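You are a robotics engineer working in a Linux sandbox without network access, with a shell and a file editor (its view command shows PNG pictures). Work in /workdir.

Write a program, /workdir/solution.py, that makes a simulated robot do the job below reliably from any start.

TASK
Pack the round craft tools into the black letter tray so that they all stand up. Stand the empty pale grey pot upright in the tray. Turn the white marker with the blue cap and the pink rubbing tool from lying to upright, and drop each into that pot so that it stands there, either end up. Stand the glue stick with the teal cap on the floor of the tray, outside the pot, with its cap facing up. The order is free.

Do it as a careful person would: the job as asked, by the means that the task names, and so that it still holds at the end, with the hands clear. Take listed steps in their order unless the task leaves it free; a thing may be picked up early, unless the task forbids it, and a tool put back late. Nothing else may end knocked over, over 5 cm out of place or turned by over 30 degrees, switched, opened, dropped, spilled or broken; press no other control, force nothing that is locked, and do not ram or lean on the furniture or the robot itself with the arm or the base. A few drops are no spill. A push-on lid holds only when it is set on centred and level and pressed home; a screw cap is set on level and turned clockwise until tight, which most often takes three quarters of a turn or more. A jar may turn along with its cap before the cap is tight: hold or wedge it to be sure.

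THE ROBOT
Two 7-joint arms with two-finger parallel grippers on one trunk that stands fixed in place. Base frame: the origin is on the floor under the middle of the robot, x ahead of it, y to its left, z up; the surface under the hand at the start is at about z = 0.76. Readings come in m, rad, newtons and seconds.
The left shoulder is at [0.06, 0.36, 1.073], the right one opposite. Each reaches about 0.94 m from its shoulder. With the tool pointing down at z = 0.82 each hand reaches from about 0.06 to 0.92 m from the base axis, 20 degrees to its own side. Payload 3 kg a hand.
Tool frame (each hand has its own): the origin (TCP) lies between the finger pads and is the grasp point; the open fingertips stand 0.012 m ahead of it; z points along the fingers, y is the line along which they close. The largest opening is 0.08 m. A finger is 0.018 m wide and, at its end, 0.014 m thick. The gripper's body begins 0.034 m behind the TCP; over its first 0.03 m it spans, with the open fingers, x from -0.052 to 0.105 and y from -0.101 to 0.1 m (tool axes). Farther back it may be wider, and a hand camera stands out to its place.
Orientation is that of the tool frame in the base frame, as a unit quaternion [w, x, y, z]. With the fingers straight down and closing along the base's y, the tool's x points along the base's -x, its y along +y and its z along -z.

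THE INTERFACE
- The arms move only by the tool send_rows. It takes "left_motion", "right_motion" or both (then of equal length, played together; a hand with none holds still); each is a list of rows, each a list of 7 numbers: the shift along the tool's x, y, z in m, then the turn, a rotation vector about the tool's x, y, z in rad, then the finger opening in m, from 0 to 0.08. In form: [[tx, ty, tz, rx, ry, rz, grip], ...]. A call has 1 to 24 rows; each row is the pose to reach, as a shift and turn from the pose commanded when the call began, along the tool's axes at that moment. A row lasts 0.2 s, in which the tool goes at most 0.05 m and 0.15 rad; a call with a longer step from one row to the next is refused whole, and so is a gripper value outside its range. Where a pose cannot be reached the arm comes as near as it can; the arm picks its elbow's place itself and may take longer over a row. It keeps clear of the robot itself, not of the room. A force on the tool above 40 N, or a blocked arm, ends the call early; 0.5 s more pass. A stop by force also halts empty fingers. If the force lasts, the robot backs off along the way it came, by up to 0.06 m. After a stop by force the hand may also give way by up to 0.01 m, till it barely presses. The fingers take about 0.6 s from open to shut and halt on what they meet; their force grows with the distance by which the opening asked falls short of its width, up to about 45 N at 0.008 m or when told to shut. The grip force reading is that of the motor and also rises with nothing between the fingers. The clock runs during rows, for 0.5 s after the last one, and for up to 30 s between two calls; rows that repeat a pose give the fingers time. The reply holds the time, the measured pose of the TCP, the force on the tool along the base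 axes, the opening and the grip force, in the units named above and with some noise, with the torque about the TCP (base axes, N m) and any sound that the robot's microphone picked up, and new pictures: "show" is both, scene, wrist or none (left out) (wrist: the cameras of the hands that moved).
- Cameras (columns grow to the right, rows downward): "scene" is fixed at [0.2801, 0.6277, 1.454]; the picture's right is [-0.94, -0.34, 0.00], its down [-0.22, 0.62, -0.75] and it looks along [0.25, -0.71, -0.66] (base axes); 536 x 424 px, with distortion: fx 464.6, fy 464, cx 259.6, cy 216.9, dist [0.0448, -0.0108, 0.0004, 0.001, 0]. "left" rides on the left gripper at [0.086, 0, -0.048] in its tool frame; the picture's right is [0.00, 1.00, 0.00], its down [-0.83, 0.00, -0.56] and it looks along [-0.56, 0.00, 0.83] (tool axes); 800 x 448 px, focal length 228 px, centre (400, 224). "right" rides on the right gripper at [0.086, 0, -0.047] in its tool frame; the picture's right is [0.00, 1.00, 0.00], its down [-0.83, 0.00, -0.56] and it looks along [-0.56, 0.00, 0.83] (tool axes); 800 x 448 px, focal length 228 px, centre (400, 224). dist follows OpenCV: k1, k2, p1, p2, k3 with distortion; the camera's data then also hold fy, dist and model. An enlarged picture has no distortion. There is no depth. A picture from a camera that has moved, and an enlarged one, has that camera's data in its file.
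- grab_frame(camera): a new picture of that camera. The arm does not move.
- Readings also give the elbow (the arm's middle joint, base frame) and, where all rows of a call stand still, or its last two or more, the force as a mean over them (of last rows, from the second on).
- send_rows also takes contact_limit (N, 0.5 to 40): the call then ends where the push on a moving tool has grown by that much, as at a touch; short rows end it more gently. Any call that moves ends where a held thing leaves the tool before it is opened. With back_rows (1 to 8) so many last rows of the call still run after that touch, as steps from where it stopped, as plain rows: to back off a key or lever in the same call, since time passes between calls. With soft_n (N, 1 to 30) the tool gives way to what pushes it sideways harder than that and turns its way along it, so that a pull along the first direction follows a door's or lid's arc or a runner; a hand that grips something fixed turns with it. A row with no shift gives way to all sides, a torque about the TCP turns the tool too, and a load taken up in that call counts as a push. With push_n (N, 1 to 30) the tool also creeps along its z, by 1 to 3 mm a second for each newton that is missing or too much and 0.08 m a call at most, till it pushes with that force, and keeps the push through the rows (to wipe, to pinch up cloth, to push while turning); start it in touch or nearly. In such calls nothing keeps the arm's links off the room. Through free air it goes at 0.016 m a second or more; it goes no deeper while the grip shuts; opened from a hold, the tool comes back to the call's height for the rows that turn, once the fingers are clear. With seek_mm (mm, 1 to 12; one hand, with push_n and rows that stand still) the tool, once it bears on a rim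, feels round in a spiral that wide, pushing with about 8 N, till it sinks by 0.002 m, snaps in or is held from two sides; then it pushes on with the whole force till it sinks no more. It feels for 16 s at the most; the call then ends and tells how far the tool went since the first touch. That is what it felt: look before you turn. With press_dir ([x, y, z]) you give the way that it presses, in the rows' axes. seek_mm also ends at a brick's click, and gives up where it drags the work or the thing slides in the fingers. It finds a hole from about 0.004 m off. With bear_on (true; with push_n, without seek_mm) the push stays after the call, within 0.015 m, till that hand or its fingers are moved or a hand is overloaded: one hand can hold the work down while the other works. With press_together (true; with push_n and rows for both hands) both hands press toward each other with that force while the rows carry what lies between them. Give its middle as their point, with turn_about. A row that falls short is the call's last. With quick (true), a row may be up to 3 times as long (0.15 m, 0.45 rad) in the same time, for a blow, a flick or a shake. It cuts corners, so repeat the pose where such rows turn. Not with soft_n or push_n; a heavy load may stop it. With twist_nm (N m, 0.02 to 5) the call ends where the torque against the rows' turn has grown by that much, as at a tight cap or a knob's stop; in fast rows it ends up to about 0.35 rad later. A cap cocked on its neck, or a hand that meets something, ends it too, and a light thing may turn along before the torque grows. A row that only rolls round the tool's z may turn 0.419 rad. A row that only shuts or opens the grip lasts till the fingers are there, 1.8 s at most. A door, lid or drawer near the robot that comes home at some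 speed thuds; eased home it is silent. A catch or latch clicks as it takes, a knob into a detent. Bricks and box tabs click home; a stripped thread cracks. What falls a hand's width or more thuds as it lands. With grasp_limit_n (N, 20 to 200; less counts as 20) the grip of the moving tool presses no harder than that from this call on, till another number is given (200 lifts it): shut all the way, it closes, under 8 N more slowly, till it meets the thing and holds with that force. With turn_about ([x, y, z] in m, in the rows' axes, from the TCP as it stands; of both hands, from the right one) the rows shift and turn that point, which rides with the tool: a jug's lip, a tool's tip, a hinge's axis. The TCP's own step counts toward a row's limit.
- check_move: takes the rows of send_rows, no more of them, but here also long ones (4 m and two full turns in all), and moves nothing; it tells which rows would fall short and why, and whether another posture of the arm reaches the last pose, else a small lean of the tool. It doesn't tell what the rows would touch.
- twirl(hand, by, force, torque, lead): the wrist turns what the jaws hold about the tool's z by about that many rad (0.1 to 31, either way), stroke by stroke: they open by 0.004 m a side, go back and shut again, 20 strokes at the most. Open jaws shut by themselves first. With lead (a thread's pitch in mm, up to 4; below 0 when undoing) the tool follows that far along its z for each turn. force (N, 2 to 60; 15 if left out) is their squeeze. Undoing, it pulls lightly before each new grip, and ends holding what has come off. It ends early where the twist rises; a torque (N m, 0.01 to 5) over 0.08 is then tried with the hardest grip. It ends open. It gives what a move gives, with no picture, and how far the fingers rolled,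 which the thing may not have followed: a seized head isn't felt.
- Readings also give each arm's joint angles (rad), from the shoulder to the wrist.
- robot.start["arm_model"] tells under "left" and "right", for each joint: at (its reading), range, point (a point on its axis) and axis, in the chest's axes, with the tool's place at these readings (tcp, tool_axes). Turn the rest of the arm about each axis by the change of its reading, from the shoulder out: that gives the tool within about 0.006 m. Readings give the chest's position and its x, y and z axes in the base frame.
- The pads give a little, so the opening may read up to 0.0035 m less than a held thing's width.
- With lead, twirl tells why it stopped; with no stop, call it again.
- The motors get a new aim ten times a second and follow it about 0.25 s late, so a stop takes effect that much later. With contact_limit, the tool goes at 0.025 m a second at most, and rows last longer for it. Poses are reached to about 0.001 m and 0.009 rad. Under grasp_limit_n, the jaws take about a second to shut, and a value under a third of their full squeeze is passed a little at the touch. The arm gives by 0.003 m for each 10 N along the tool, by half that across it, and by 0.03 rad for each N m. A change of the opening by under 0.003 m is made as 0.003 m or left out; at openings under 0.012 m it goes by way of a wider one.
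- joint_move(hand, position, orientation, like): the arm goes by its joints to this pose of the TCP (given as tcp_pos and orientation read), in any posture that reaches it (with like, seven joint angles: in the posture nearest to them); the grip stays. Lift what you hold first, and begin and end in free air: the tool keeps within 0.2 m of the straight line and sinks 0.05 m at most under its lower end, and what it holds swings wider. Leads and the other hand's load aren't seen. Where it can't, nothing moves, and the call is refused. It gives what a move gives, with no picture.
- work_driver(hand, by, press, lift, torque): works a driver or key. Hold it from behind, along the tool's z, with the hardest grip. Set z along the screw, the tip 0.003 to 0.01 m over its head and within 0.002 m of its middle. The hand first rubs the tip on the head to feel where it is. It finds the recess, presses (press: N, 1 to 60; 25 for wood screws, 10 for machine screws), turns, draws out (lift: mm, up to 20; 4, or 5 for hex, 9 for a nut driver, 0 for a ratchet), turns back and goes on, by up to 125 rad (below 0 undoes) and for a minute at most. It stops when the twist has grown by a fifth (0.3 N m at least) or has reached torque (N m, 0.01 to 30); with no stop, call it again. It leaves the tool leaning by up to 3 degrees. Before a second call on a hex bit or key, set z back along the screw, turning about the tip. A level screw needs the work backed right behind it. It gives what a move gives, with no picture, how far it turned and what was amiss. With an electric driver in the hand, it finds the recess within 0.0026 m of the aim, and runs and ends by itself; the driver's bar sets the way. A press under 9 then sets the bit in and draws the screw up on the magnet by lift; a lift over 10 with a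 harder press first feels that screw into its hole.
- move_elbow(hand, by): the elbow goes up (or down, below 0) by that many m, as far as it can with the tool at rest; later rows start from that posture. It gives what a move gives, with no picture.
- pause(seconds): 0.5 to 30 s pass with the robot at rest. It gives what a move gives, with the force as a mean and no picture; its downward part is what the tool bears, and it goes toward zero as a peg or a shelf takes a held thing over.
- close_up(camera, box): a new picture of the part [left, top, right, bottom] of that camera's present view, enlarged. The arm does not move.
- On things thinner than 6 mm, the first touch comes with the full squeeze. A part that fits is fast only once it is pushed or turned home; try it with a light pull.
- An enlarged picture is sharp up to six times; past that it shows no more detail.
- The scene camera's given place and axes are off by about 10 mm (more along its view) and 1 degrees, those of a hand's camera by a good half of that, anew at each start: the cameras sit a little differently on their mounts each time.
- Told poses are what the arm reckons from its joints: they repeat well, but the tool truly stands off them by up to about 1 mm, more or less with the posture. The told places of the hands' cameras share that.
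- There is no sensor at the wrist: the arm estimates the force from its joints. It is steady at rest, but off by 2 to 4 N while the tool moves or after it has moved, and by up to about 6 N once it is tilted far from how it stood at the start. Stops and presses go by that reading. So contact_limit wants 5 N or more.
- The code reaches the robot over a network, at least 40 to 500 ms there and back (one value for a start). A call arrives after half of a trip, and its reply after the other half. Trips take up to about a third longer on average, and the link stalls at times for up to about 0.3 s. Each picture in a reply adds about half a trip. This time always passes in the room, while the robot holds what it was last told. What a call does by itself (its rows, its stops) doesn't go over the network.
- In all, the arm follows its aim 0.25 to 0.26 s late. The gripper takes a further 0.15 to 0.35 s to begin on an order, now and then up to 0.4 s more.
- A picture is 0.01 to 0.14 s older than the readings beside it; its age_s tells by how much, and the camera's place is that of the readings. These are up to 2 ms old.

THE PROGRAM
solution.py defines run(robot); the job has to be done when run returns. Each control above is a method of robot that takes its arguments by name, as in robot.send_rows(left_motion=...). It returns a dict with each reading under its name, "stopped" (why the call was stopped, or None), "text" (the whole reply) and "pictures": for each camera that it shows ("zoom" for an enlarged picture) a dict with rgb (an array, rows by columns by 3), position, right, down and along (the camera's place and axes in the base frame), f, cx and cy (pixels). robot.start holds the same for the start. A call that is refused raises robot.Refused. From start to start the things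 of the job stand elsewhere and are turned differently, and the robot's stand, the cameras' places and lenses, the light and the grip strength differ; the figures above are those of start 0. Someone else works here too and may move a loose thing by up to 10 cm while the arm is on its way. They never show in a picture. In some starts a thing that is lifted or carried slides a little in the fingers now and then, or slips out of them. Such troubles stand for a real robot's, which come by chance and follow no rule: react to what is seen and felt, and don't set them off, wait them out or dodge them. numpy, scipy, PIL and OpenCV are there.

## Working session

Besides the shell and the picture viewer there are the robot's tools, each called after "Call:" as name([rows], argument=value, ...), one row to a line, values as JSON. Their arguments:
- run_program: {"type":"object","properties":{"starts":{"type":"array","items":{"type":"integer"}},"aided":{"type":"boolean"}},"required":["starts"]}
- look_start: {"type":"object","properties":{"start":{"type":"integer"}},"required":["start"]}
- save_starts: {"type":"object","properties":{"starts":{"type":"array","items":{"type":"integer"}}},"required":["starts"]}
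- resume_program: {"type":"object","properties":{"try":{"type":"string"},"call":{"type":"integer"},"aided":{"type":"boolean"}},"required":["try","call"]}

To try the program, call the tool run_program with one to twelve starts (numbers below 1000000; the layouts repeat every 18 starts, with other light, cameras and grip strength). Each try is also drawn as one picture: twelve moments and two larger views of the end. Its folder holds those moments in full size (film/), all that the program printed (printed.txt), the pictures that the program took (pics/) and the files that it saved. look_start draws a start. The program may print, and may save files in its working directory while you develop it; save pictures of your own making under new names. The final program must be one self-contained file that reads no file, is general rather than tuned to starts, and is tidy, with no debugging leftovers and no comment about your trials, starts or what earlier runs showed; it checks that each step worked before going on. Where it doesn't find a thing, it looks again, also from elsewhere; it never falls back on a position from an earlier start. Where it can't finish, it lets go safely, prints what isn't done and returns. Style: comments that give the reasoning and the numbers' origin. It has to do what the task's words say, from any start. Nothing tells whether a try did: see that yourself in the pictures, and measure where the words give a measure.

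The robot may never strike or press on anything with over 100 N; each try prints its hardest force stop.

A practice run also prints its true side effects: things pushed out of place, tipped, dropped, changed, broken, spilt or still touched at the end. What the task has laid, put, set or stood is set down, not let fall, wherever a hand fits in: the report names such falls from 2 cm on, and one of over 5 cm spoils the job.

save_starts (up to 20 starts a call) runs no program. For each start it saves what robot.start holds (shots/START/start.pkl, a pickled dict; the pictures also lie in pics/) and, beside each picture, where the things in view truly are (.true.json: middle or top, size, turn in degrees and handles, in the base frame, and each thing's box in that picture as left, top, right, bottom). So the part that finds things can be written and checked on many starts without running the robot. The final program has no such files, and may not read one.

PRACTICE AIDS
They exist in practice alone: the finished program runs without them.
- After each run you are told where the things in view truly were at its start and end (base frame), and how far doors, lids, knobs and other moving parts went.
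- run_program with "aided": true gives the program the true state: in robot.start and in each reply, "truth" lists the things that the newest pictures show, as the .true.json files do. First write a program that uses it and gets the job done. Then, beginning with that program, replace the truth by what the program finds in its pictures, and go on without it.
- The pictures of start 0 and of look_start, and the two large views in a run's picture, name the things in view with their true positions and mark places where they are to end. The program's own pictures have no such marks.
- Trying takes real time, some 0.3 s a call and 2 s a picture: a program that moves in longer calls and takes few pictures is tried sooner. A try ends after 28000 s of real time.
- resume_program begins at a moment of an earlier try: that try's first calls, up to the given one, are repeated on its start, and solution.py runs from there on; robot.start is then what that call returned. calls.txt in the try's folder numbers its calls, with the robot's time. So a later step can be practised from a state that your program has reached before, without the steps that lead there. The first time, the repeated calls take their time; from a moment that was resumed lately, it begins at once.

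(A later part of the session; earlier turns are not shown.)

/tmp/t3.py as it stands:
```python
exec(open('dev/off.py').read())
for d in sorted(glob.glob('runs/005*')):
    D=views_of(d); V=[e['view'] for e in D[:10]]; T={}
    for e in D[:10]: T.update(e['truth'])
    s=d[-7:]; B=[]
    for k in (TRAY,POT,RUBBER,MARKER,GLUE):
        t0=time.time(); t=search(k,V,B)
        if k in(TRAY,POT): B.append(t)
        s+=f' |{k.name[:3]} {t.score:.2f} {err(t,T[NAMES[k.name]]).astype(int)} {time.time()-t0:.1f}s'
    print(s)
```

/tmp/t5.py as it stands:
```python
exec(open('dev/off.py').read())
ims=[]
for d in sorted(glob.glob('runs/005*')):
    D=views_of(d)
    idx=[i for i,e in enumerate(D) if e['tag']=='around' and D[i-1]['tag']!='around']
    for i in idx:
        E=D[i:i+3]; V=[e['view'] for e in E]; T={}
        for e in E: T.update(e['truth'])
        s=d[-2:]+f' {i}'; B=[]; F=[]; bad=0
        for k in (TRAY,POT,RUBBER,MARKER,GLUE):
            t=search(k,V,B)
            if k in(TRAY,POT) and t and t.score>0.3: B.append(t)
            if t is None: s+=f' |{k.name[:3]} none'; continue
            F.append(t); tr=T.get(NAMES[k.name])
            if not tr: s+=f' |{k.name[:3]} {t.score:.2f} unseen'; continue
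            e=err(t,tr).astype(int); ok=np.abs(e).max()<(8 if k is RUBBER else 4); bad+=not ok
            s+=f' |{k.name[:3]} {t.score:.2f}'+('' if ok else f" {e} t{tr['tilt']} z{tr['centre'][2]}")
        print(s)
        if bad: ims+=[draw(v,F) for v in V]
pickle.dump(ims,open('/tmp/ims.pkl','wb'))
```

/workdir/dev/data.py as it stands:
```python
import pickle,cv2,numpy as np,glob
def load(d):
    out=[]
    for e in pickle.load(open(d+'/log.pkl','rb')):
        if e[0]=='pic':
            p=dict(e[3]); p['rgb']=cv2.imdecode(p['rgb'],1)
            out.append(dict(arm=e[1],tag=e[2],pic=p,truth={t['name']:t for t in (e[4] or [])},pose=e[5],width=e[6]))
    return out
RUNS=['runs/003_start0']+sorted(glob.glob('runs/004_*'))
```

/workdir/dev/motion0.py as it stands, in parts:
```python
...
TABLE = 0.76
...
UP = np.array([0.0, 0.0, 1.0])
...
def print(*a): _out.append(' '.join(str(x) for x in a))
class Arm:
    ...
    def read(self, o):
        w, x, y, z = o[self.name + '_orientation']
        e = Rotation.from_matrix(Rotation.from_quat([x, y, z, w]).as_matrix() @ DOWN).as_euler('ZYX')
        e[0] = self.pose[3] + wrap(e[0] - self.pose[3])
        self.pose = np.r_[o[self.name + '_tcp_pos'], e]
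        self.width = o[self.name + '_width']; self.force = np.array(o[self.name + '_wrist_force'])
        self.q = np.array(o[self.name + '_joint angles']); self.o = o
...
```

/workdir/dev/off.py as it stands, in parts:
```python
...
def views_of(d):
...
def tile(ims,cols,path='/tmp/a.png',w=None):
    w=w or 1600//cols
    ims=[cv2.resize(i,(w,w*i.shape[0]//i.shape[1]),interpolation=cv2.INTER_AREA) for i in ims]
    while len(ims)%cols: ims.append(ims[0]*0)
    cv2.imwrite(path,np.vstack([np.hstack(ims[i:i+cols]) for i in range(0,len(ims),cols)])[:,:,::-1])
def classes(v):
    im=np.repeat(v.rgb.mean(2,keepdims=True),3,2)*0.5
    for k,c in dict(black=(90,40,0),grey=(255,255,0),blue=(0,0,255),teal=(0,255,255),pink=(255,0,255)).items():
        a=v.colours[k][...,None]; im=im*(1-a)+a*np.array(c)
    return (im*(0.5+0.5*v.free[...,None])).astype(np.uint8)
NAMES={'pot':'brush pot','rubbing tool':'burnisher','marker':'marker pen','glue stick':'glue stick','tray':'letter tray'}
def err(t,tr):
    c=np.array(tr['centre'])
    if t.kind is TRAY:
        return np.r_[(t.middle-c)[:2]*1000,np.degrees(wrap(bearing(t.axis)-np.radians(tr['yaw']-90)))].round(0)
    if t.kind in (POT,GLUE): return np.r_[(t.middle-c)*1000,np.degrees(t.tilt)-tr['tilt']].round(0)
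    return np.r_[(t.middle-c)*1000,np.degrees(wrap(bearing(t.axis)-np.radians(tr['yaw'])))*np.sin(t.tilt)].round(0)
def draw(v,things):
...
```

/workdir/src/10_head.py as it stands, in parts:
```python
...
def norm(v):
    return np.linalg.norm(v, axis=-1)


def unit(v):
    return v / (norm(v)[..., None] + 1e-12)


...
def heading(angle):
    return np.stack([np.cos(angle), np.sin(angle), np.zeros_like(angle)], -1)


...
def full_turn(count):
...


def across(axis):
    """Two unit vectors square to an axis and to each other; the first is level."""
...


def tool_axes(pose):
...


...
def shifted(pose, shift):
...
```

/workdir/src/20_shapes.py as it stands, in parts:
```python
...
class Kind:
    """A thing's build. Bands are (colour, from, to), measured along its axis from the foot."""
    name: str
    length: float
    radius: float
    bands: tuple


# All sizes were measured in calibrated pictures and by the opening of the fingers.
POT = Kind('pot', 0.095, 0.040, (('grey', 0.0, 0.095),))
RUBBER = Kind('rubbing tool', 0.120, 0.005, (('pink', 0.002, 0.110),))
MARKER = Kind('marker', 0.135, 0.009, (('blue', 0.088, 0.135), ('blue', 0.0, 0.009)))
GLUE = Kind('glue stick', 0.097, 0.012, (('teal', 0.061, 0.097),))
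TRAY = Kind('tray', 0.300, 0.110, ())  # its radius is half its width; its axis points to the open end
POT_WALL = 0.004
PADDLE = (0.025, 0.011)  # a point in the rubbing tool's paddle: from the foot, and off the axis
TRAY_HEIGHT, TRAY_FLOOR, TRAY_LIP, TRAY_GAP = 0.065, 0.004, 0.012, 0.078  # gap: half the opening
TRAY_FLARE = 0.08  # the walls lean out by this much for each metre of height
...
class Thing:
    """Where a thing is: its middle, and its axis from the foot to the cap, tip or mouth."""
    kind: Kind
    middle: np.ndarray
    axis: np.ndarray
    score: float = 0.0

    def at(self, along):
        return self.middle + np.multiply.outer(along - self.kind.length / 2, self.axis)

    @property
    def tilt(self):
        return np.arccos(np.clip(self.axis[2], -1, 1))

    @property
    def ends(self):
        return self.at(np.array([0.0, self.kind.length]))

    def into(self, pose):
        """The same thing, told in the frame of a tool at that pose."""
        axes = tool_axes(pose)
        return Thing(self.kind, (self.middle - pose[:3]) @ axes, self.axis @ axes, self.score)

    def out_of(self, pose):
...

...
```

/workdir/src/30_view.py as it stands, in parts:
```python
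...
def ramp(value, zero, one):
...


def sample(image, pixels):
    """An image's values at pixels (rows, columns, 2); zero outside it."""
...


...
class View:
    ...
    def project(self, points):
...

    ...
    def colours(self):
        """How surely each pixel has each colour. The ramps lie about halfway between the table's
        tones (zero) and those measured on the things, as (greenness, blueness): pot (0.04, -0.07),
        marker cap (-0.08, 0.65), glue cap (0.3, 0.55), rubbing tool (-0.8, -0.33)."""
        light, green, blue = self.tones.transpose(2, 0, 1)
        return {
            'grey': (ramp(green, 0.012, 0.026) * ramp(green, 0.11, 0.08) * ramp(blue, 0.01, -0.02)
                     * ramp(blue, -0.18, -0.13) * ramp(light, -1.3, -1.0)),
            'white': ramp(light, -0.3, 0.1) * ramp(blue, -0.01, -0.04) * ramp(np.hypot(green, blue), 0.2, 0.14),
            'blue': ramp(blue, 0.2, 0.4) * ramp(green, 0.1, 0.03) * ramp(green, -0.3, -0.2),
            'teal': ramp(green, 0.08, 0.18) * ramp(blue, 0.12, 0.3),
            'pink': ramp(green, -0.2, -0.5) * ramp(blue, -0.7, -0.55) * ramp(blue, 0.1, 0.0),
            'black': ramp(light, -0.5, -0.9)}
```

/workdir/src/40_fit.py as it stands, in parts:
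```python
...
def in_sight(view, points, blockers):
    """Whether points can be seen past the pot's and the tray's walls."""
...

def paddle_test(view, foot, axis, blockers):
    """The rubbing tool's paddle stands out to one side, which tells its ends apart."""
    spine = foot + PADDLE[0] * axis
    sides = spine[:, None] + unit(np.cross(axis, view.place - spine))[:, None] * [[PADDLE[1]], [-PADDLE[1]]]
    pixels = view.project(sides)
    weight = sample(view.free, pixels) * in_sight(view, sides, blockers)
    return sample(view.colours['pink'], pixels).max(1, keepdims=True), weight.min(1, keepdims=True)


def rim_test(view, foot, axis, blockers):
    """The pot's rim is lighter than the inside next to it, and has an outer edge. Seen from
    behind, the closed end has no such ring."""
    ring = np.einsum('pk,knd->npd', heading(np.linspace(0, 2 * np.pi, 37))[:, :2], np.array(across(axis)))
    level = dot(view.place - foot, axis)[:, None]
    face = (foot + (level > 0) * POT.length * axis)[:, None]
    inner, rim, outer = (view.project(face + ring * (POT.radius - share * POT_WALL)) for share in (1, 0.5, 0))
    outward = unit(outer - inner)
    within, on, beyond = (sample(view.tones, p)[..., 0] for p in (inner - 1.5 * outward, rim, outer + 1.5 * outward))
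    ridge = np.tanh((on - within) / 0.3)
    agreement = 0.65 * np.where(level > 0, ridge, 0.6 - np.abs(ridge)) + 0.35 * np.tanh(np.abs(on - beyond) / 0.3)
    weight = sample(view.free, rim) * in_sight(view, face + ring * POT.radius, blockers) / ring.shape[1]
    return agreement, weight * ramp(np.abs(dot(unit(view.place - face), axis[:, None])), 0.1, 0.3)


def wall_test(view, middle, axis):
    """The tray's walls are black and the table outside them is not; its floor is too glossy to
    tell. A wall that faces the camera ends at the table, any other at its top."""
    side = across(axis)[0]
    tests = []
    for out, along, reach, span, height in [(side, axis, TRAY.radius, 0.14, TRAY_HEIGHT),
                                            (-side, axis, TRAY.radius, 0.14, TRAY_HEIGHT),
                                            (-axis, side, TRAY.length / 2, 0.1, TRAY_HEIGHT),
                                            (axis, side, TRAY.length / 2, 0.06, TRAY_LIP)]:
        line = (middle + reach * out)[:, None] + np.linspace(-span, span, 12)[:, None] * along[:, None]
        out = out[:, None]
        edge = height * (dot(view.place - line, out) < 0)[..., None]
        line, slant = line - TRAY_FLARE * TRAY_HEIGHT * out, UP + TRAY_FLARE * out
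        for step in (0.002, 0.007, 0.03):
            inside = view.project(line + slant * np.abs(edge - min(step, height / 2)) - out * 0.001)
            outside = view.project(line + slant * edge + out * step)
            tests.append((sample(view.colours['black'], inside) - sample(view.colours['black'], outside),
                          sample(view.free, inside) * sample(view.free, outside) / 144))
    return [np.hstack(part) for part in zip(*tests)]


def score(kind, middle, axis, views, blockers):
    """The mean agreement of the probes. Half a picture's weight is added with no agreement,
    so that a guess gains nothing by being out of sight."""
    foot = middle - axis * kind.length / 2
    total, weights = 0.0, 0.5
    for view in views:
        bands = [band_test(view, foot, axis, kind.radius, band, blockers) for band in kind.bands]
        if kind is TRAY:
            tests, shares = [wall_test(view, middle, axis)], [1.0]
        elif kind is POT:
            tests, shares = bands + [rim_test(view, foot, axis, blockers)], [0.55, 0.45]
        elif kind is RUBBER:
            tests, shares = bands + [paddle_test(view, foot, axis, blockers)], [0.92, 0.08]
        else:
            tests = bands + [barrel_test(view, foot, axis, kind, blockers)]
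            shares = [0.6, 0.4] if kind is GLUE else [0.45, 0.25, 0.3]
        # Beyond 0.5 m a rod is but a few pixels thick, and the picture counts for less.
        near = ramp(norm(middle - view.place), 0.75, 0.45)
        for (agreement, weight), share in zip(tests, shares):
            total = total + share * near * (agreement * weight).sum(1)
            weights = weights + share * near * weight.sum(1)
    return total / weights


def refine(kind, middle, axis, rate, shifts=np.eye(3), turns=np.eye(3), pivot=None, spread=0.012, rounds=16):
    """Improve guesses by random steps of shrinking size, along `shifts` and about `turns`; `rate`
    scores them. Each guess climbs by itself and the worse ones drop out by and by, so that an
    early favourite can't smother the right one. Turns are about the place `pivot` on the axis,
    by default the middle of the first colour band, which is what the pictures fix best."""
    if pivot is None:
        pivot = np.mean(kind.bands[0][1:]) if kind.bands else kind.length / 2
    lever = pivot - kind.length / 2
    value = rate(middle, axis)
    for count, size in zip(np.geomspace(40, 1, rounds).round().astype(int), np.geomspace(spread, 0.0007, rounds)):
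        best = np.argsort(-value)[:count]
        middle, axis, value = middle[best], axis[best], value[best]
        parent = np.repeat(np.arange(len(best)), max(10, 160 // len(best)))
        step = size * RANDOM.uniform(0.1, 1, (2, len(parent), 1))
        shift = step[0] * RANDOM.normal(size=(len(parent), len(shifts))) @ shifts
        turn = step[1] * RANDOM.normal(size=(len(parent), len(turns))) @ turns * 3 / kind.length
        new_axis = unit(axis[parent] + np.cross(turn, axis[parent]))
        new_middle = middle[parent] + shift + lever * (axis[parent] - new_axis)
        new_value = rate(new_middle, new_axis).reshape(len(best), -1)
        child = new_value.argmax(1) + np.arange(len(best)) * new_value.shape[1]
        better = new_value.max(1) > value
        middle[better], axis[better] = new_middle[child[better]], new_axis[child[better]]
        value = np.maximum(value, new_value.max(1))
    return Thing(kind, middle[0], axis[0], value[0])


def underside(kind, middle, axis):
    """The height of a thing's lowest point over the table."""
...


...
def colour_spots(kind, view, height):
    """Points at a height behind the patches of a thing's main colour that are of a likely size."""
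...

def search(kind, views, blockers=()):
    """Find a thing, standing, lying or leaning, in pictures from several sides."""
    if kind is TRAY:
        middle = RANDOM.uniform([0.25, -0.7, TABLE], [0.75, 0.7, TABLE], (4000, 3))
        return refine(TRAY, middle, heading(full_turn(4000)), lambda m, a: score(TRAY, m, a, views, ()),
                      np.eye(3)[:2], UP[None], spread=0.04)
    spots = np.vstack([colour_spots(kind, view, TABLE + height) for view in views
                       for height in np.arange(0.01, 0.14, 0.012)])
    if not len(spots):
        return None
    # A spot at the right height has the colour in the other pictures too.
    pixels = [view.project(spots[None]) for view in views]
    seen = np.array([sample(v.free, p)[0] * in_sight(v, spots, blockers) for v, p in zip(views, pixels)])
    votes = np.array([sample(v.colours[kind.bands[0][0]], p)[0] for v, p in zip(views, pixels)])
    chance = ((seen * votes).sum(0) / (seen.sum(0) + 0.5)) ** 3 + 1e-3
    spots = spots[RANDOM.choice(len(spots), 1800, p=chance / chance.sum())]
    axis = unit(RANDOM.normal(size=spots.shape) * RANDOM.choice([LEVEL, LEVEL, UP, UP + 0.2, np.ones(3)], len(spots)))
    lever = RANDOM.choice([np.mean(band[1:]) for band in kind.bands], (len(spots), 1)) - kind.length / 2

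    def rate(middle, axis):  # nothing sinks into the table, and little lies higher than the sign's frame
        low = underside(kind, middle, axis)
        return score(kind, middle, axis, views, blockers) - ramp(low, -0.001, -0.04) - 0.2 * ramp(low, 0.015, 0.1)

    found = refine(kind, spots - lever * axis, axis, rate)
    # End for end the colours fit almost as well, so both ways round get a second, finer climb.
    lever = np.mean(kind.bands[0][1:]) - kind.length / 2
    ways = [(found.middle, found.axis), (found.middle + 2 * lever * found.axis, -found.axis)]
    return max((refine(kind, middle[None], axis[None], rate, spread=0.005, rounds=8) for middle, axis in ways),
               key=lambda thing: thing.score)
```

View /tmp/a.png

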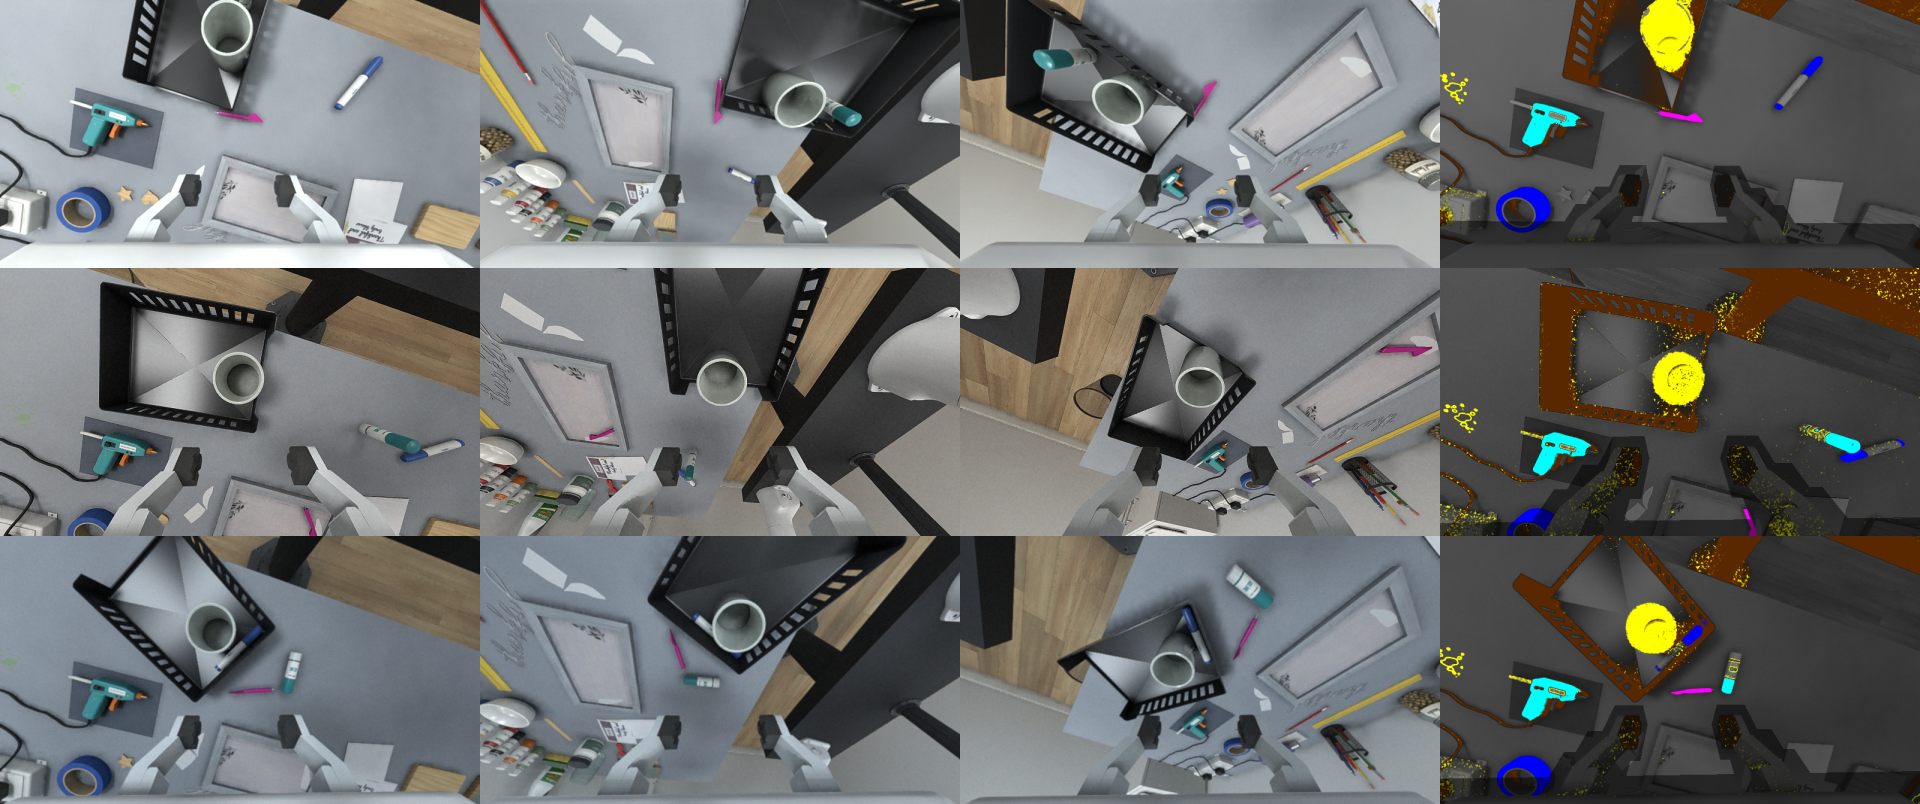

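View /tmp/b.png

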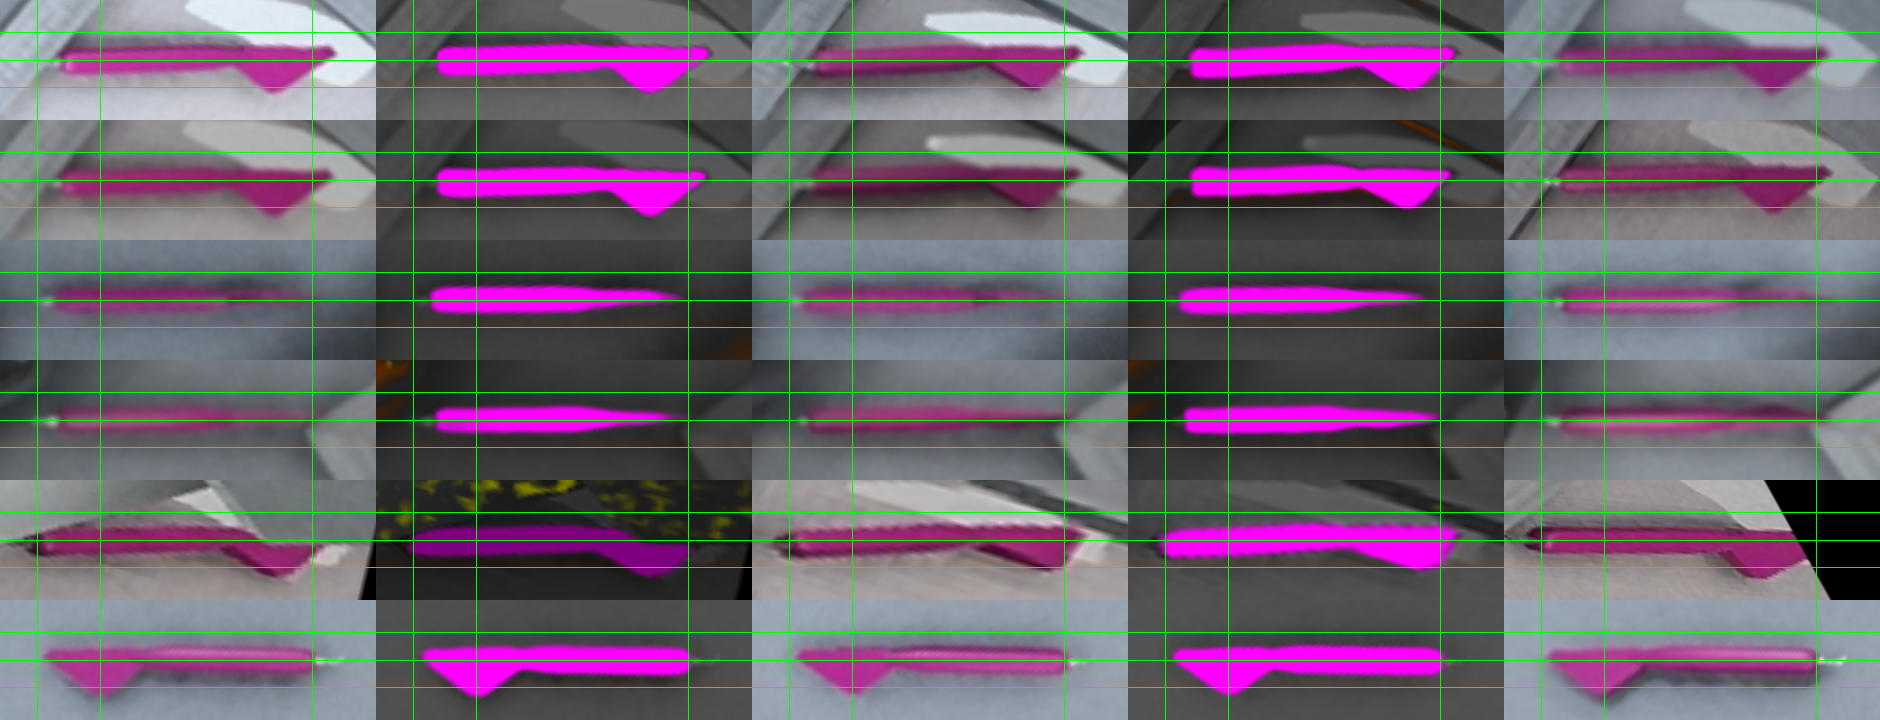

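```bash
cd /workdir && python - <<'E'
p='/workdir/src/40_fit.py'; s=open(p).read()
a=s.index("def paddle_test"); b=s.index("def rim_test")
s=s[:a]+'''def paddle_test(view, foot, axis, blockers):
    """Below the rubbing tool's round handle the pink goes on in a flat paddle, and ends at the foot."""
    spine = foot[:, None] + np.array([[-0.005], [0.008], [0.016], [0.024], [0.032]]) * axis[:, None]
    pixels = view.project(spine)
    weight = sample(view.free, pixels) * in_sight(view, spine, blockers) / 5
    return sample(view.colours['pink'], pixels) * [-1, 1, 1, 1, 1], weight


'''+s[b:]
s=s.replace("[0.92, 0.08]","[0.7, 0.3]")
s=s.replace("ways = [(found.middle, found.axis), (found.middle + 2 * lever * found.axis, -found.axis)]",
"ways = [(found.middle, found.axis), (found.middle, -found.axis),\n            (found.middle + 2 * lever * found.axis, -found.axis)]")
a=s.index("def wall_test"); b=s.index("def score")
s=s[:a]+'''def wall_test(view, middle, axis):
    """The tray's walls are black, and darker than what shows above and below them; its floor is
    too glossy to have a colour. Where a wall is the outline, the outer probes go straight out,
    which also works for a wall that is seen edge on."""
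    side = across(axis)[0]
    tests = []
    for out, along, reach, span, height in [(side, axis, TRAY.radius, 0.135, TRAY_HEIGHT),
                                            (-side, axis, TRAY.radius, 0.135, TRAY_HEIGHT),
                                            (-axis, side, TRAY.length / 2, 0.095, TRAY_HEIGHT),
                                            (axis, side, TRAY.length / 2, 0.06, TRAY_LIP)]:
        base = middle + (reach - TRAY_FLARE * TRAY_HEIGHT) * out
        base, out = base[:, None] + np.linspace(-span, span, 10)[:, None] * along[:, None], out[:, None]
        slant = UP + TRAY_FLARE * out
        edge = height * (dot(view.place - base, out) < 0)[..., None]
        inward = slant * np.sign(height / 2 - edge)
        outline, other = base + slant * edge, base + slant * (height - edge)
        pairs = [(outline + inward * min(step, height / 2) - 0.001 * out, outline + step * out)
                 for step in (0.002, 0.007, 0.03)] + [(other - 0.006 * inward, other + 0.004 * inward - 0.004 * out)]
        for pair in pairs:
            on, off = (view.project(points) for points in pair)
            light_on, light_off = (sample(view.tones, pixels)[..., 0] for pixels in (on, off))
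            tests.append((0.7 * np.tanh((light_off - light_on) / 0.5) + 0.6 * ramp(light_on, -0.3, -0.8) - 0.3,
                          sample(view.free, on) * sample(view.free, off) / 160))
    return [np.hstack(part) for part in zip(*tests)]


'''+s[b:]
a=s.index("def search"); 
s=s[:a]+'''def first_guesses(kind, views, blockers):
    """Poses to start from: the tray anywhere, another thing in any direction about its colour."""
    if kind is TRAY:
        return RANDOM.uniform([0.25, -0.7, TABLE], [0.75, 0.7, TABLE], (4000, 3)), heading(full_turn(4000))
    spots = np.vstack([colour_spots(kind, view, TABLE + height) for view in views
                       for height in np.arange(0.01, 0.14, 0.012)])
    if not len(spots):
        return spots, spots
    # A spot at the right height has the colour in the other pictures too.
    pixels = [view.project(spots[None]) for view in views]
    seen = np.array([sample(v.free, p)[0] * in_sight(v, spots, blockers) for v, p in zip(views, pixels)])
    votes = np.array([sample(v.colours[kind.bands[0][0]], p)[0] for v, p in zip(views, pixels)])
    chance = ((seen * votes).sum(0) / (seen.sum(0) + 0.5)) ** 3 + 1e-3
    spots = spots[RANDOM.choice(len(spots), 1800, p=chance / chance.sum())]
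    attitude = RANDOM.choice([LEVEL, LEVEL, UP, UP + 0.2, UP + LEVEL], len(spots))  # mostly lying or standing
    axis = unit(RANDOM.normal(size=spots.shape) * attitude)
    lever = RANDOM.choice([np.mean(band[1:]) for band in kind.bands], (len(spots), 1)) - kind.length / 2
    return spots - lever * axis, axis


def search(kind, views, blockers=()):
    """Find a thing, standing, lying or leaning, in pictures from several sides."""
    def rate(middle, axis):  # nothing sinks into the table, and little lies higher than the sign's frame
        low = 0.0 if kind is TRAY else underside(kind, middle, axis)
        return score(kind, middle, axis, views, blockers) - ramp(low, -0.001, -0.04) - 0.2 * ramp(low, 0.015, 0.06)

    guesses = first_guesses(kind, views, blockers)
    if not len(guesses[0]):
        return None
    freedom = ON_A_LEVEL if kind is TRAY else ANY_WAY
    found = refine(kind, *guesses, rate, freedom, spread=0.04 if kind is TRAY else 0.012, rounds=16)
    # End for end a thing fits almost as well, so each way round gets a second climb.
    ways = [(found.middle, found.axis), (found.middle, -found.axis), (2 * found.mark - found.middle, -found.axis)]
    found = max((refine(kind, *way, rate, freedom, spread=kind.length / 20) for way in ways), key=lambda t: t.score)
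    if kind in (POT, GLUE) and found.tilt < 0.4:  # if it fits nearly as well standing straight, it does
        middle = found.mark - UP * (kind.mark - kind.length / 2)
        straight = refine(kind, middle, UP, rate, (np.eye(3), UP[None]))
        return straight if straight.score > found.score - 0.04 else found
    return found
'''
a=s.index("def refine"); b=s.index("    value = rate(middle, axis)")
s=s[:a]+'''ANY_WAY = np.eye(3), np.eye(3)  # the directions to shift along, and those to turn about
ON_A_LEVEL = np.eye(3)[:2], UP[None]


def refine(kind, middle, axis, rate, freedom, spread=0.005, rounds=8):
    """Improve guesses by random steps of shrinking size; `rate` scores them. Each guess climbs by
    itself and the worse ones drop out by and by, so an early favourite can't smother the right one."""
    middle, axis = np.atleast_2d(middle, axis)
    shifts, turns = freedom
    lever = kind.mark - kind.length / 2
'''+s[b:]
open(p,'w').write(s)
p='/workdir/src/20_shapes.py'; s=open(p).read()
s=s.replace("(('pink', 0.002, 0.110),)","(('pink', 0.042, 0.110),)")
s=s.replace("PADDLE = (0.025, 0.011)  # a point in the rubbing tool's paddle: from the foot, and off the axis\n","")
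s=s.replace("""    bands: tuple

""","""    bands: tuple

    @property
    def mark(self):
        \"\"\"The middle of the main band: the place on a thing that pictures fix best.\"\"\"
        return np.mean(self.bands[0][1:]) if self.bands else self.length / 2

""")
s=s.replace("""    @property
    def ends(self):""","""    @property
    def mark(self):
        return self.at(self.kind.mark)

    @property
    def ends(self):""")
open(p,'w').write(s)
p='/workdir/src/30_view.py'; s=open(p).read()
s=s.replace("""ramp(blue, 0.1, 0.0),
            'black': ramp(light, -0.5, -0.9)}""","ramp(blue, 0.1, 0.0)}")
open(p,'w').write(s)
p='/workdir/dev/off.py'; s=open(p).read()
s=s.replace("black=(90,40,0)","white=(255,255,255)")
open(p,'w').write(s)
E
(python /tmp/t3.py > /tmp/o3.txt &) ; OMP_NUM_THREADS=1 python /tmp/t5.py; cat /tmp/o3.txt
```

```text
10 15 |tra 0.64 |pot 0.61 |rub 0.63 |mar 0.64 [-3 -3  3  4] t0 z0.769 |glu 0.59
10 23 |tra 0.60 |pot 0.60 |rub 0.46 [-54 -61  30  25] t3 z0.772 |mar 0.49 [-4 -3  2  3] t0 z0.769 |glu 0.77
10 31 |tra 0.49 [ 4 -1  0] t0 z0.792 |pot 0.59 |rub 0.76 |mar 0.64 |glu 0.54
11 15 |tra 0.58 |pot 0.66 |rub 0.64 |mar 0.54 [ 3 -7  5  1] t0 z0.769 |glu 0.60
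11 22 |tra 0.45 |pot 0.60 |rub 0.75 |mar 0.63 |glu 0.77
11 30 |tra 0.49 |pot 0.63 |rub 0.69 |mar 0.58 [ 5 -3  4 -3] t0 z0.769 |glu 0.76
11 38 |tra 0.55 |pot 0.67 |rub 0.72 |mar 0.59 |glu 0.74
12 15 |tra 0.55 |pot 0.70 |rub 0.50 [ -36  -50   31 -105] t3 z0.772 |mar 0.25 [   8 -113   41 -100] t0 z0.769 |glu 0.59
12 23 |tra 0.50 |pot 0.67 |rub 0.42 [ -52  -69   29 -152] t3 z0.772 |mar 0.21 [  -8 -174   42   29] t0 z0.769 |glu 0.75 [ 2 -1  0 -6] t90 z0.777
12 31 |tra 0.46 |pot 0.65 |rub 0.75 |mar 0.40 [ 11 -12  12  -9] t0 z0.769 |glu 0.47 [14 -4 22 30] t90 z0.777
12 39 |tra 0.56 [4 0 0] t0 z0.792 |pot 0.60 |rub 0.73 |mar 0.51 |glu 0.65 [2 0 1 5] t90 z0.777
13 15 |tra 0.62 |pot 0.67 |rub 0.67 |mar 0.60 |glu 0.57
13 23 |tra 0.54 |pot 0.71 |rub 0.61 |mar 0.63 |glu 0.60 [0 0 4 0] t0 z0.812
13 31 |tra 0.58 |pot 0.67 |rub 0.65 |mar 0.56 |glu 0.63
13 39 |tra 0.63 |pot 0.59 |rub 0.58 |mar 0.48 |glu 0.61
15 15 |tra 0.57 |pot 0.59 |rub 0.70 |mar 0.48 |glu 0.64
15 23 |tra 0.60 |pot 0.53 |rub 0.41 |mar 0.29 [ 1 -6  3  0] t0 z0.769 |glu 0.61
15 31 |tra 0.41 |pot 0.55 |rub 0.70 |mar 0.30 [  5 -18  10  18] t0 z0.769 |glu 0.57
15 39 |tra 0.64 |pot 0.51 |rub 0.73 |mar 0.68 |glu 0.60
t7 15 |tra 0.52 |pot 0.69 |rub 0.66 |mar 0.41 [  25 -128   55  113] t0 z0.769 |glu 0.61
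t7 33 |tra 0.42 [  6 -48 179] t0 z0.792 |pot 0.60 [ 1 -5  0 -6] t6 z0.815 |rub 0.66 |mar 0.69 |glu 0.32 [ 991 -810  793   52] t90 z0.013
t8 15 |tra 0.66 |pot 0.55 |rub 0.53 |mar 0.34 [  6 -87  46 -78] t0 z0.769 |glu 0.52
t8 23 |tra 0.47 [4 0 0] t0 z0.792 |pot 0.55 [ 2 -1  0 -4] t90 z0.804 |rub 0.61 |mar 0.45 [ -37 -115   49 -133] t0 z0.769 |glu 0.74 [ 2 -1  4  7] t90 z0.773
t8 31 |tra 0.58 |pot 0.51 |rub 0.75 |mar 0.28 [ 419 -737    9 -144] t0 z0.769 |glu 0.55 [19 12 26 35] t90 z0.773
t8 39 |tra 0.44 |pot 0.56 |rub 0.51 [-19 -10  31  -8] t177 z0.766 |mar 0.72 [2 1 6 0] t54 z0.772 |glu 0.59 [-3  6 26 37] t90 z0.773
t9 15 |tra 0.63 |pot 0.65 |rub 0.64 |mar 0.61 [ 0 -4  1  1] t0 z0.769 |glu 0.56
t9 23 |tra 0.52 |pot 0.69 |rub 0.56 |mar 0.58 |glu 0.60
t9 31 |tra 0.48 |pot 0.69 |rub 0.73 |mar 0.56 [ 0 -6  7  3] t0 z0.769 |glu 0.53
t9 39 |tra 0.61 |pot 0.67 |rub 0.63 |mar 0.70 |glu 0.59
start10 |tra 0.60 [0 1 0] 3.1s |pot 0.60 [-1  0  0  0] 2.0s |rub 0.78 [-3  4  0 -1] 1.3s |mar 0.65 [ 0  0 -1  0] 3.2s |glu 0.58 [-1 -1 -1  0] 2.6s
start11 |tra 0.57 [3 2 1] 3.1s |pot 0.61 [0 0 0 0] 2.0s |rub 0.73 [-1  6 -2 -2] 1.3s |mar 0.60 [ 2  1 -1  0] 3.2s |glu 0.57 [1 0 0 0] 2.5s
start12 |tra 0.63 [2 0 1] 3.0s |pot 0.57 [ 0 -1  1  0] 2.0s |rub 0.79 [-1  5  1 -1] 1.3s |mar 0.61 [-1  0  1 -1] 3.3s |glu 0.62 [1 0 0 0] 2.6s
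start13 |tra 0.63 [1 0 1] 3.1s |pot 0.67 [ 0 -1  1  0] 1.9s |rub 0.82 [-1  5  0 -1] 1.3s |mar 0.68 [1 0 0 0] 3.3s |glu 0.63 [ 1 -1  0  0] 2.5s
start15 |tra 0.64 [ 0 -1  0] 3.1s |pot 0.63 [0 0 0 0] 1.9s |rub 0.79 [-1  5 -2 -1] 1.3s |mar 0.65 [ 0  1  0 -1] 3.2s |glu 0.64 [ 1  0 -1  0] 2.6s
_start7 |tra 0.65 [0 0 0] 3.0s |pot 0.63 [0 0 0 0] 1.9s |rub 0.78 [-2  5 -1 -1] 1.3s |mar 0.69 [1 1 0 0] 3.1s |glu 0.63 [0 0 0 0] 2.5s
_start8 |tra 0.63 [3 0 0] 2.9s |pot 0.59 [0 0 0 0] 2.0s |rub 0.80 [-1  5 -1 -1] 1.3s |mar 0.60 [ 1  0 -1 -1] 3.2s |glu 0.64 [ 1  0 -1  0] 2.5s
_start9 |tra 0.65 [ 0 -2  0] 3.2s |pot 0.62 [-1 -1  1  0] 1.9s |rub 0.81 [-2  4 -1 -1] 1.3s |mar 0.67 [ 0 -2 -1 -1] 3.2s |glu 0.62 [0 0 0 0] 2.5s
```

```bash
cd /workdir && cat >> src/40_fit.py <<'E'


def sightings(thing, views):
    """In how many pictures some band of a thing shows its colour."""
    return sum(any(sample(view.colours[colour] * view.free, view.project(thing.at(np.linspace(a, b, 7))[None])).sum() > 1
                   for colour, a, b in thing.kind.bands) for view in views)


def track(thing, view, blockers=()):
    """A known thing's place in one new picture. One picture gives no depth, so its height is kept."""
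    return refine(thing.kind, thing.middle, thing.axis, lambda m, a: score(thing.kind, m, a, [view], blockers),
                  ON_A_LEVEL, spread=0.006, rounds=10)


def measure_in_hand(held, view):
    """How a held thing, given in the tool frame, sits now. Between flat pads it can only slide in
    their plane and turn about the closing line. The camera sees that plane edge on, so a change
    is believed only as far as it fits clearly better: 0.01 m of it must gain 0.02 in score."""
    was = held.out_of(view.pose)
    x, y, z = tool_axes(view.pose).T

    def rate(middle, axis):
        change = np.hypot(norm(middle - was.middle), norm(axis - was.axis) * held.kind.length / 2)
        return score(held.kind, middle, axis, [view], ()) - 2 * change

    freedom = np.array([x, z, 0.1 * y]), np.array([y, 0.2 * x, 0.2 * z])
    return refine(held.kind, was.middle, was.axis, rate, freedom, spread=0.01, rounds=16).into(view.pose)
E
cat > /tmp/t7.py <<'E'
exec(open('dev/off.py').read())
for d in sorted(glob.glob('runs/005*')):
    D=views_of(d); V=[e['view'] for e in D[:10]]
    idx=[i for i,e in enumerate(D) if e['tag']=='lifted']
    for k,i in zip((POT,GLUE,RUBBER,MARKER),idx):
        t=search(k,V); s=d[-2:]+' '+k.name[:3]; n=NAMES[k.name]
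        for e in D[i-2:i]:
            t=track(t,e['view']); s+=f" |{e['tag']} {t.score:.2f} {err(t,e['truth'][n]).astype(int)}"
        h=t.into(shifted(D[i]['pose'],-UP*(0.03 if k in(POT,GLUE) else 0.04)))
        for e in D[i:i+2]:
            if e['tag'] not in('lifted','held') or n not in e['truth']: continue
            m=measure_in_hand(h,e['view']); s+=f" |{e['tag']} {m.score:.2f} {err(m.out_of(e['pose']),e['truth'][n]).astype(int)}"
        Rr=Rotation.from_rotvec([0,0.2,0]).as_matrix(); e=D[i]
        m=measure_in_hand(Thing(k,Rr@h.middle+0.005*h.axis,Rr@h.axis),e['view']); s+=f" |pert {m.score:.2f} {err(m.out_of(e['pose']),e['truth'][n]).astype(int)}"
        print(s)
E
python /tmp/t7.py
```

```text
10 pot |hover 0.46 [1 0 0 0] |near 0.42 [1 0 0 0] |lifted 0.40 [ 3  0 -2  1] |held 0.41 [ 2  2 -1  1] |pert 0.39 [ 6  2 -2  0]
10 glu |hover 0.53 [-2  0 -1  0] |near 0.45 [-2  0 -1  0] |lifted 0.31 [ 0  0 -7  7] |held 0.34 [ 1  0 -7  5] |pert 0.30 [ 0  0 -7  8]
10 rub |hover 0.58 [-4  6  0  0] |near 0.58 [-3  6  0  0] |lifted 0.45 [-5  4  3 -2] |held 0.43 [0 5 1 0] |pert 0.48 [-6  4  2  0]
10 mar |hover 0.55 [ 0  1 -1  0] |near 0.47 [ 0  1 -1  0] |lifted 0.41 [ 1  0 -1 -1] |held 0.43 [-2  2  0 -1] |pert 0.36 [-1  1  6 -1]
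11 pot |hover 0.44 [ 1 -1  0  0] |near 0.41 [ 1 -1  0  0] |lifted 0.41 [ 5  1 -1 -1] |held 0.41 [ 4  2 -1  1] |pert 0.39 [4 0 0 0]
11 glu |hover 0.51 [1 0 0 0] |near 0.46 [2 0 0 0] |lifted 0.34 [ 5  0 -8  8] |pert 0.33 [ 2  0 -6  7]
11 rub |hover 0.59 [-1  5 -2  0] |near 0.57 [ 0  5 -2 -1] |lifted 0.44 [-4  2  0 -2] |held 0.43 [ 1  6 -2  0] |pert 0.46 [-4  2  2  0]
11 mar |hover 0.55 [ 0  1 -1  0] |near 0.50 [ 0  1 -1  0] |lifted 0.42 [-1 -1 -2  0] |held 0.41 [-1  0 -2  0] |pert 0.32 [-2 -2 -5 -1]
12 pot |hover 0.43 [0 0 1 0] |near 0.36 [0 0 1 0] |lifted 0.35 [5 2 0 1] |held 0.36 [7 1 0 0] |pert 0.32 [ 3 -1  1  1]
12 glu |hover 0.51 [0 1 0 0] |near 0.44 [0 0 0 0] |lifted 0.33 [ 4  1 -5  4] |held 0.39 [-1  0 -4 -1] |pert 0.32 [ 2  1 -4  6]
12 rub |hover 0.58 [0 6 1 0] |near 0.57 [ 0  6  1 -1] |lifted 0.46 [ 6 10  4  0] |held 0.42 [ 5  5  1 -1] |pert 0.46 [-3  3  7  1]
12 mar |hover 0.52 [0 0 0 0] |near 0.49 [-1  1  0  0] |lifted 0.38 [-1  1 -1  0] |held 0.36 [2 0 0 0] |pert 0.36 [-1  1 -2  0]
13 pot |hover 0.45 [ 1 -1  1  0] |near 0.40 [ 1 -1  1  0] |lifted 0.42 [3 1 0 0] |held 0.45 [2 0 0 0] |pert 0.39 [ 3  2 -1  0]
13 glu |hover 0.53 [0 0 0 0] |near 0.44 [0 0 0 0] |lifted 0.31 [ 2  0 -5  4] |held 0.36 [ 3  1 -4  2] |pert 0.30 [ 1  0 -4  7]
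13 rub |hover 0.58 [-2  5  0  0] |near 0.57 [-1  5  0 -1] |lifted 0.44 [-4  3  0 -2] |held 0.44 [  4   3 -11  -2] |pert 0.48 [-4  2  2 -1]
13 mar |hover 0.56 [1 0 0 0] |near 0.51 [1 0 0 0] |lifted 0.48 [ 2  0 -3  0] |held 0.43 [ 2  1 -1  0] |pert 0.42 [ 1  1  1 -1]
15 pot |hover 0.45 [1 0 0 0] |near 0.41 [2 1 0 0] |lifted 0.38 [5 1 0 2] |held 0.39 [ 4  3 -1  2] |pert 0.37 [5 2 0 1]
15 glu |hover 0.46 [ 0 -1  0  0] |near 0.46 [0 1 0 0] |lifted 0.35 [ 0 -1 -4  0] |held 0.35 [ 0 -1 -3  1] |pert 0.35 [ 0  0 -5  7]
15 rub |hover 0.58 [-2  5 -1 -1] |near 0.58 [-2  6 -1  0] |lifted 0.44 [-4  3  1 -2] |held 0.43 [-4 -3  1 -2] |pert 0.47 [-4  3  2  0]
15 mar |hover 0.55 [-1  1 -1 -1] |near 0.51 [ 0  2 -1  0] |lifted 0.39 [ 0  2 -2  0] |held 0.37 [2 2 0 1] |pert 0.36 [-2  2 -2  0]
t7 pot |hover 0.46 [0 0 0 0] |near 0.42 [0 1 0 0] |lifted 0.41 [-1  3  0  3] |held 0.44 [-1  2  0  1] |pert 0.39 [-2  5 -1  3]
t7 glu |hover 0.54 [ 0 -1  0  0] |near 0.47 [ 0 -1  0  0] |lifted 0.36 [ 8  0 -7  7] |held 0.37 [ 0  0 -5  7] |pert 0.33 [ 1 -1 -5  6]
t7 rub |hover 0.59 [-3  5 -1  0] |near 0.56 [-2  6 -1  0] |lifted 0.36 [-9  1 36 -5] |held 0.00 [-244 -248  179   -1] |pert 0.32 [-15  -1  46  -6]
t7 mar |hover 0.54 [1 1 0 0] |near 0.49 [1 0 0 0] |lifted 0.38 [ 0  2 -2  0] |held 0.34 [ 1  0 -1  0] |pert 0.36 [ 3 -1 -2 -1]
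t8 pot |hover 0.46 [1 0 0 0] |near 0.40 [2 0 0 0] |lifted 0.36 [ 8  4 -1  3] |held 0.39 [ 6  2 -2  0] |pert 0.34 [ 5  1 -1  0]
t8 glu |hover 0.52 [-1  0 -1  0] |near 0.45 [-1  1 -1  0] |lifted 0.29 [ 3  1 -9  7] |held 0.34 [  2   1 -10   8] |pert 0.28 [ 3  1 -9  8]
t8 rub |hover 0.58 [-3  6 -1  0] |near 0.57 [-2  7 -1 -1] |lifted 0.44 [-5  4  0  0] |held 0.45 [-3 -3  1 -2] |pert 0.45 [-5  3  3  0]
t8 mar |hover 0.55 [0 0 0 0] |near 0.50 [ 0 -1  0 -1] |lifted 0.40 [-1  0 -3  0] |held 0.33 [ 0 -1 -2 -1] |pert 0.38 [-1  0 -3  0]
t9 pot |hover 0.46 [ 0 -1  1  0] |near 0.42 [ 0 -1  1  0] |lifted 0.39 [3 3 0 4] |held 0.43 [0 0 0 0] |pert 0.37 [3 3 0 4]
t9 glu |hover 0.51 [0 0 0 0] |near 0.45 [0 0 0 0] |lifted 0.28 [  5   0 -11   7] |held 0.31 [-1  0 -4  2] |pert 0.27 [  4   0 -10   7]
t9 rub |hover 0.58 [-2  5 -1  0] |near 0.58 [-2  5 -1 -1] |lifted 0.44 [-4  4 -1 -1] |held 0.44 [-4 -3 -1 -1] |pert 0.45 [-6  3  5  0]
t9 mar |hover 0.55 [ 1 -3 -1 -1] |near 0.51 [ 1 -3 -1  0] |lifted 0.41 [ 0 -2 -1  0] |held 0.38 [-2 -2  0  0] |pert 0.37 [ 0 -2 -1  0]
```

```bash
cd /workdir && cat > /tmp/t8.py <<'E'
exec(open('dev/off.py').read())
ims=[]
for d in ['runs/005_start9','runs/005_start8']:
    D=views_of(d); V=[e['view'] for e in D[:10]]
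    idx=[i for i,e in enumerate(D) if e['tag']=='lifted']
    for k,i in zip((POT,GLUE),idx):
        t=search(k,V)
        for e in D[i-2:i]: t=track(t,e['view'])
        h=t.into(shifted(D[i]['pose'],-UP*0.03)); e=D[i]
        m=measure_in_hand(h,e['view']); x0=250 if k is GLUE else 360
        print(h.middle,m.middle,m.axis,(e['truth'][NAMES[k.name]]['centre']-e['pose'][:3])@tool_axes(e['pose']))
        for im in ([draw(e['view'],[h.out_of(e['pose'])]),draw(e['view'],[m.out_of(e['pose'])])]+[classes(e['view'])]*(k is GLUE)): ims.append(im[140:440,x0:x0+300])
tile(ims,5,w=390)
E
python /tmp/t8.py
```

```text
[0.001 0.037 0.034] [-0.005  0.037  0.032] [ 0.088  0.008 -0.996] [0.001 0.037 0.033]
[-0.001  0.     0.031] [-0.004  0.     0.04 ] [-0.132  0.01  -0.991] [0.001 0.    0.03 ]
[-0.001  0.039  0.033] [-0.007  0.04   0.036] [ 0.01   0.007 -1.   ] [0.    0.037 0.034]
[0.    0.001 0.031] [-0.002  0.     0.039] [-0.134  0.013 -0.991] [ 0.    -0.001  0.03 ]
```

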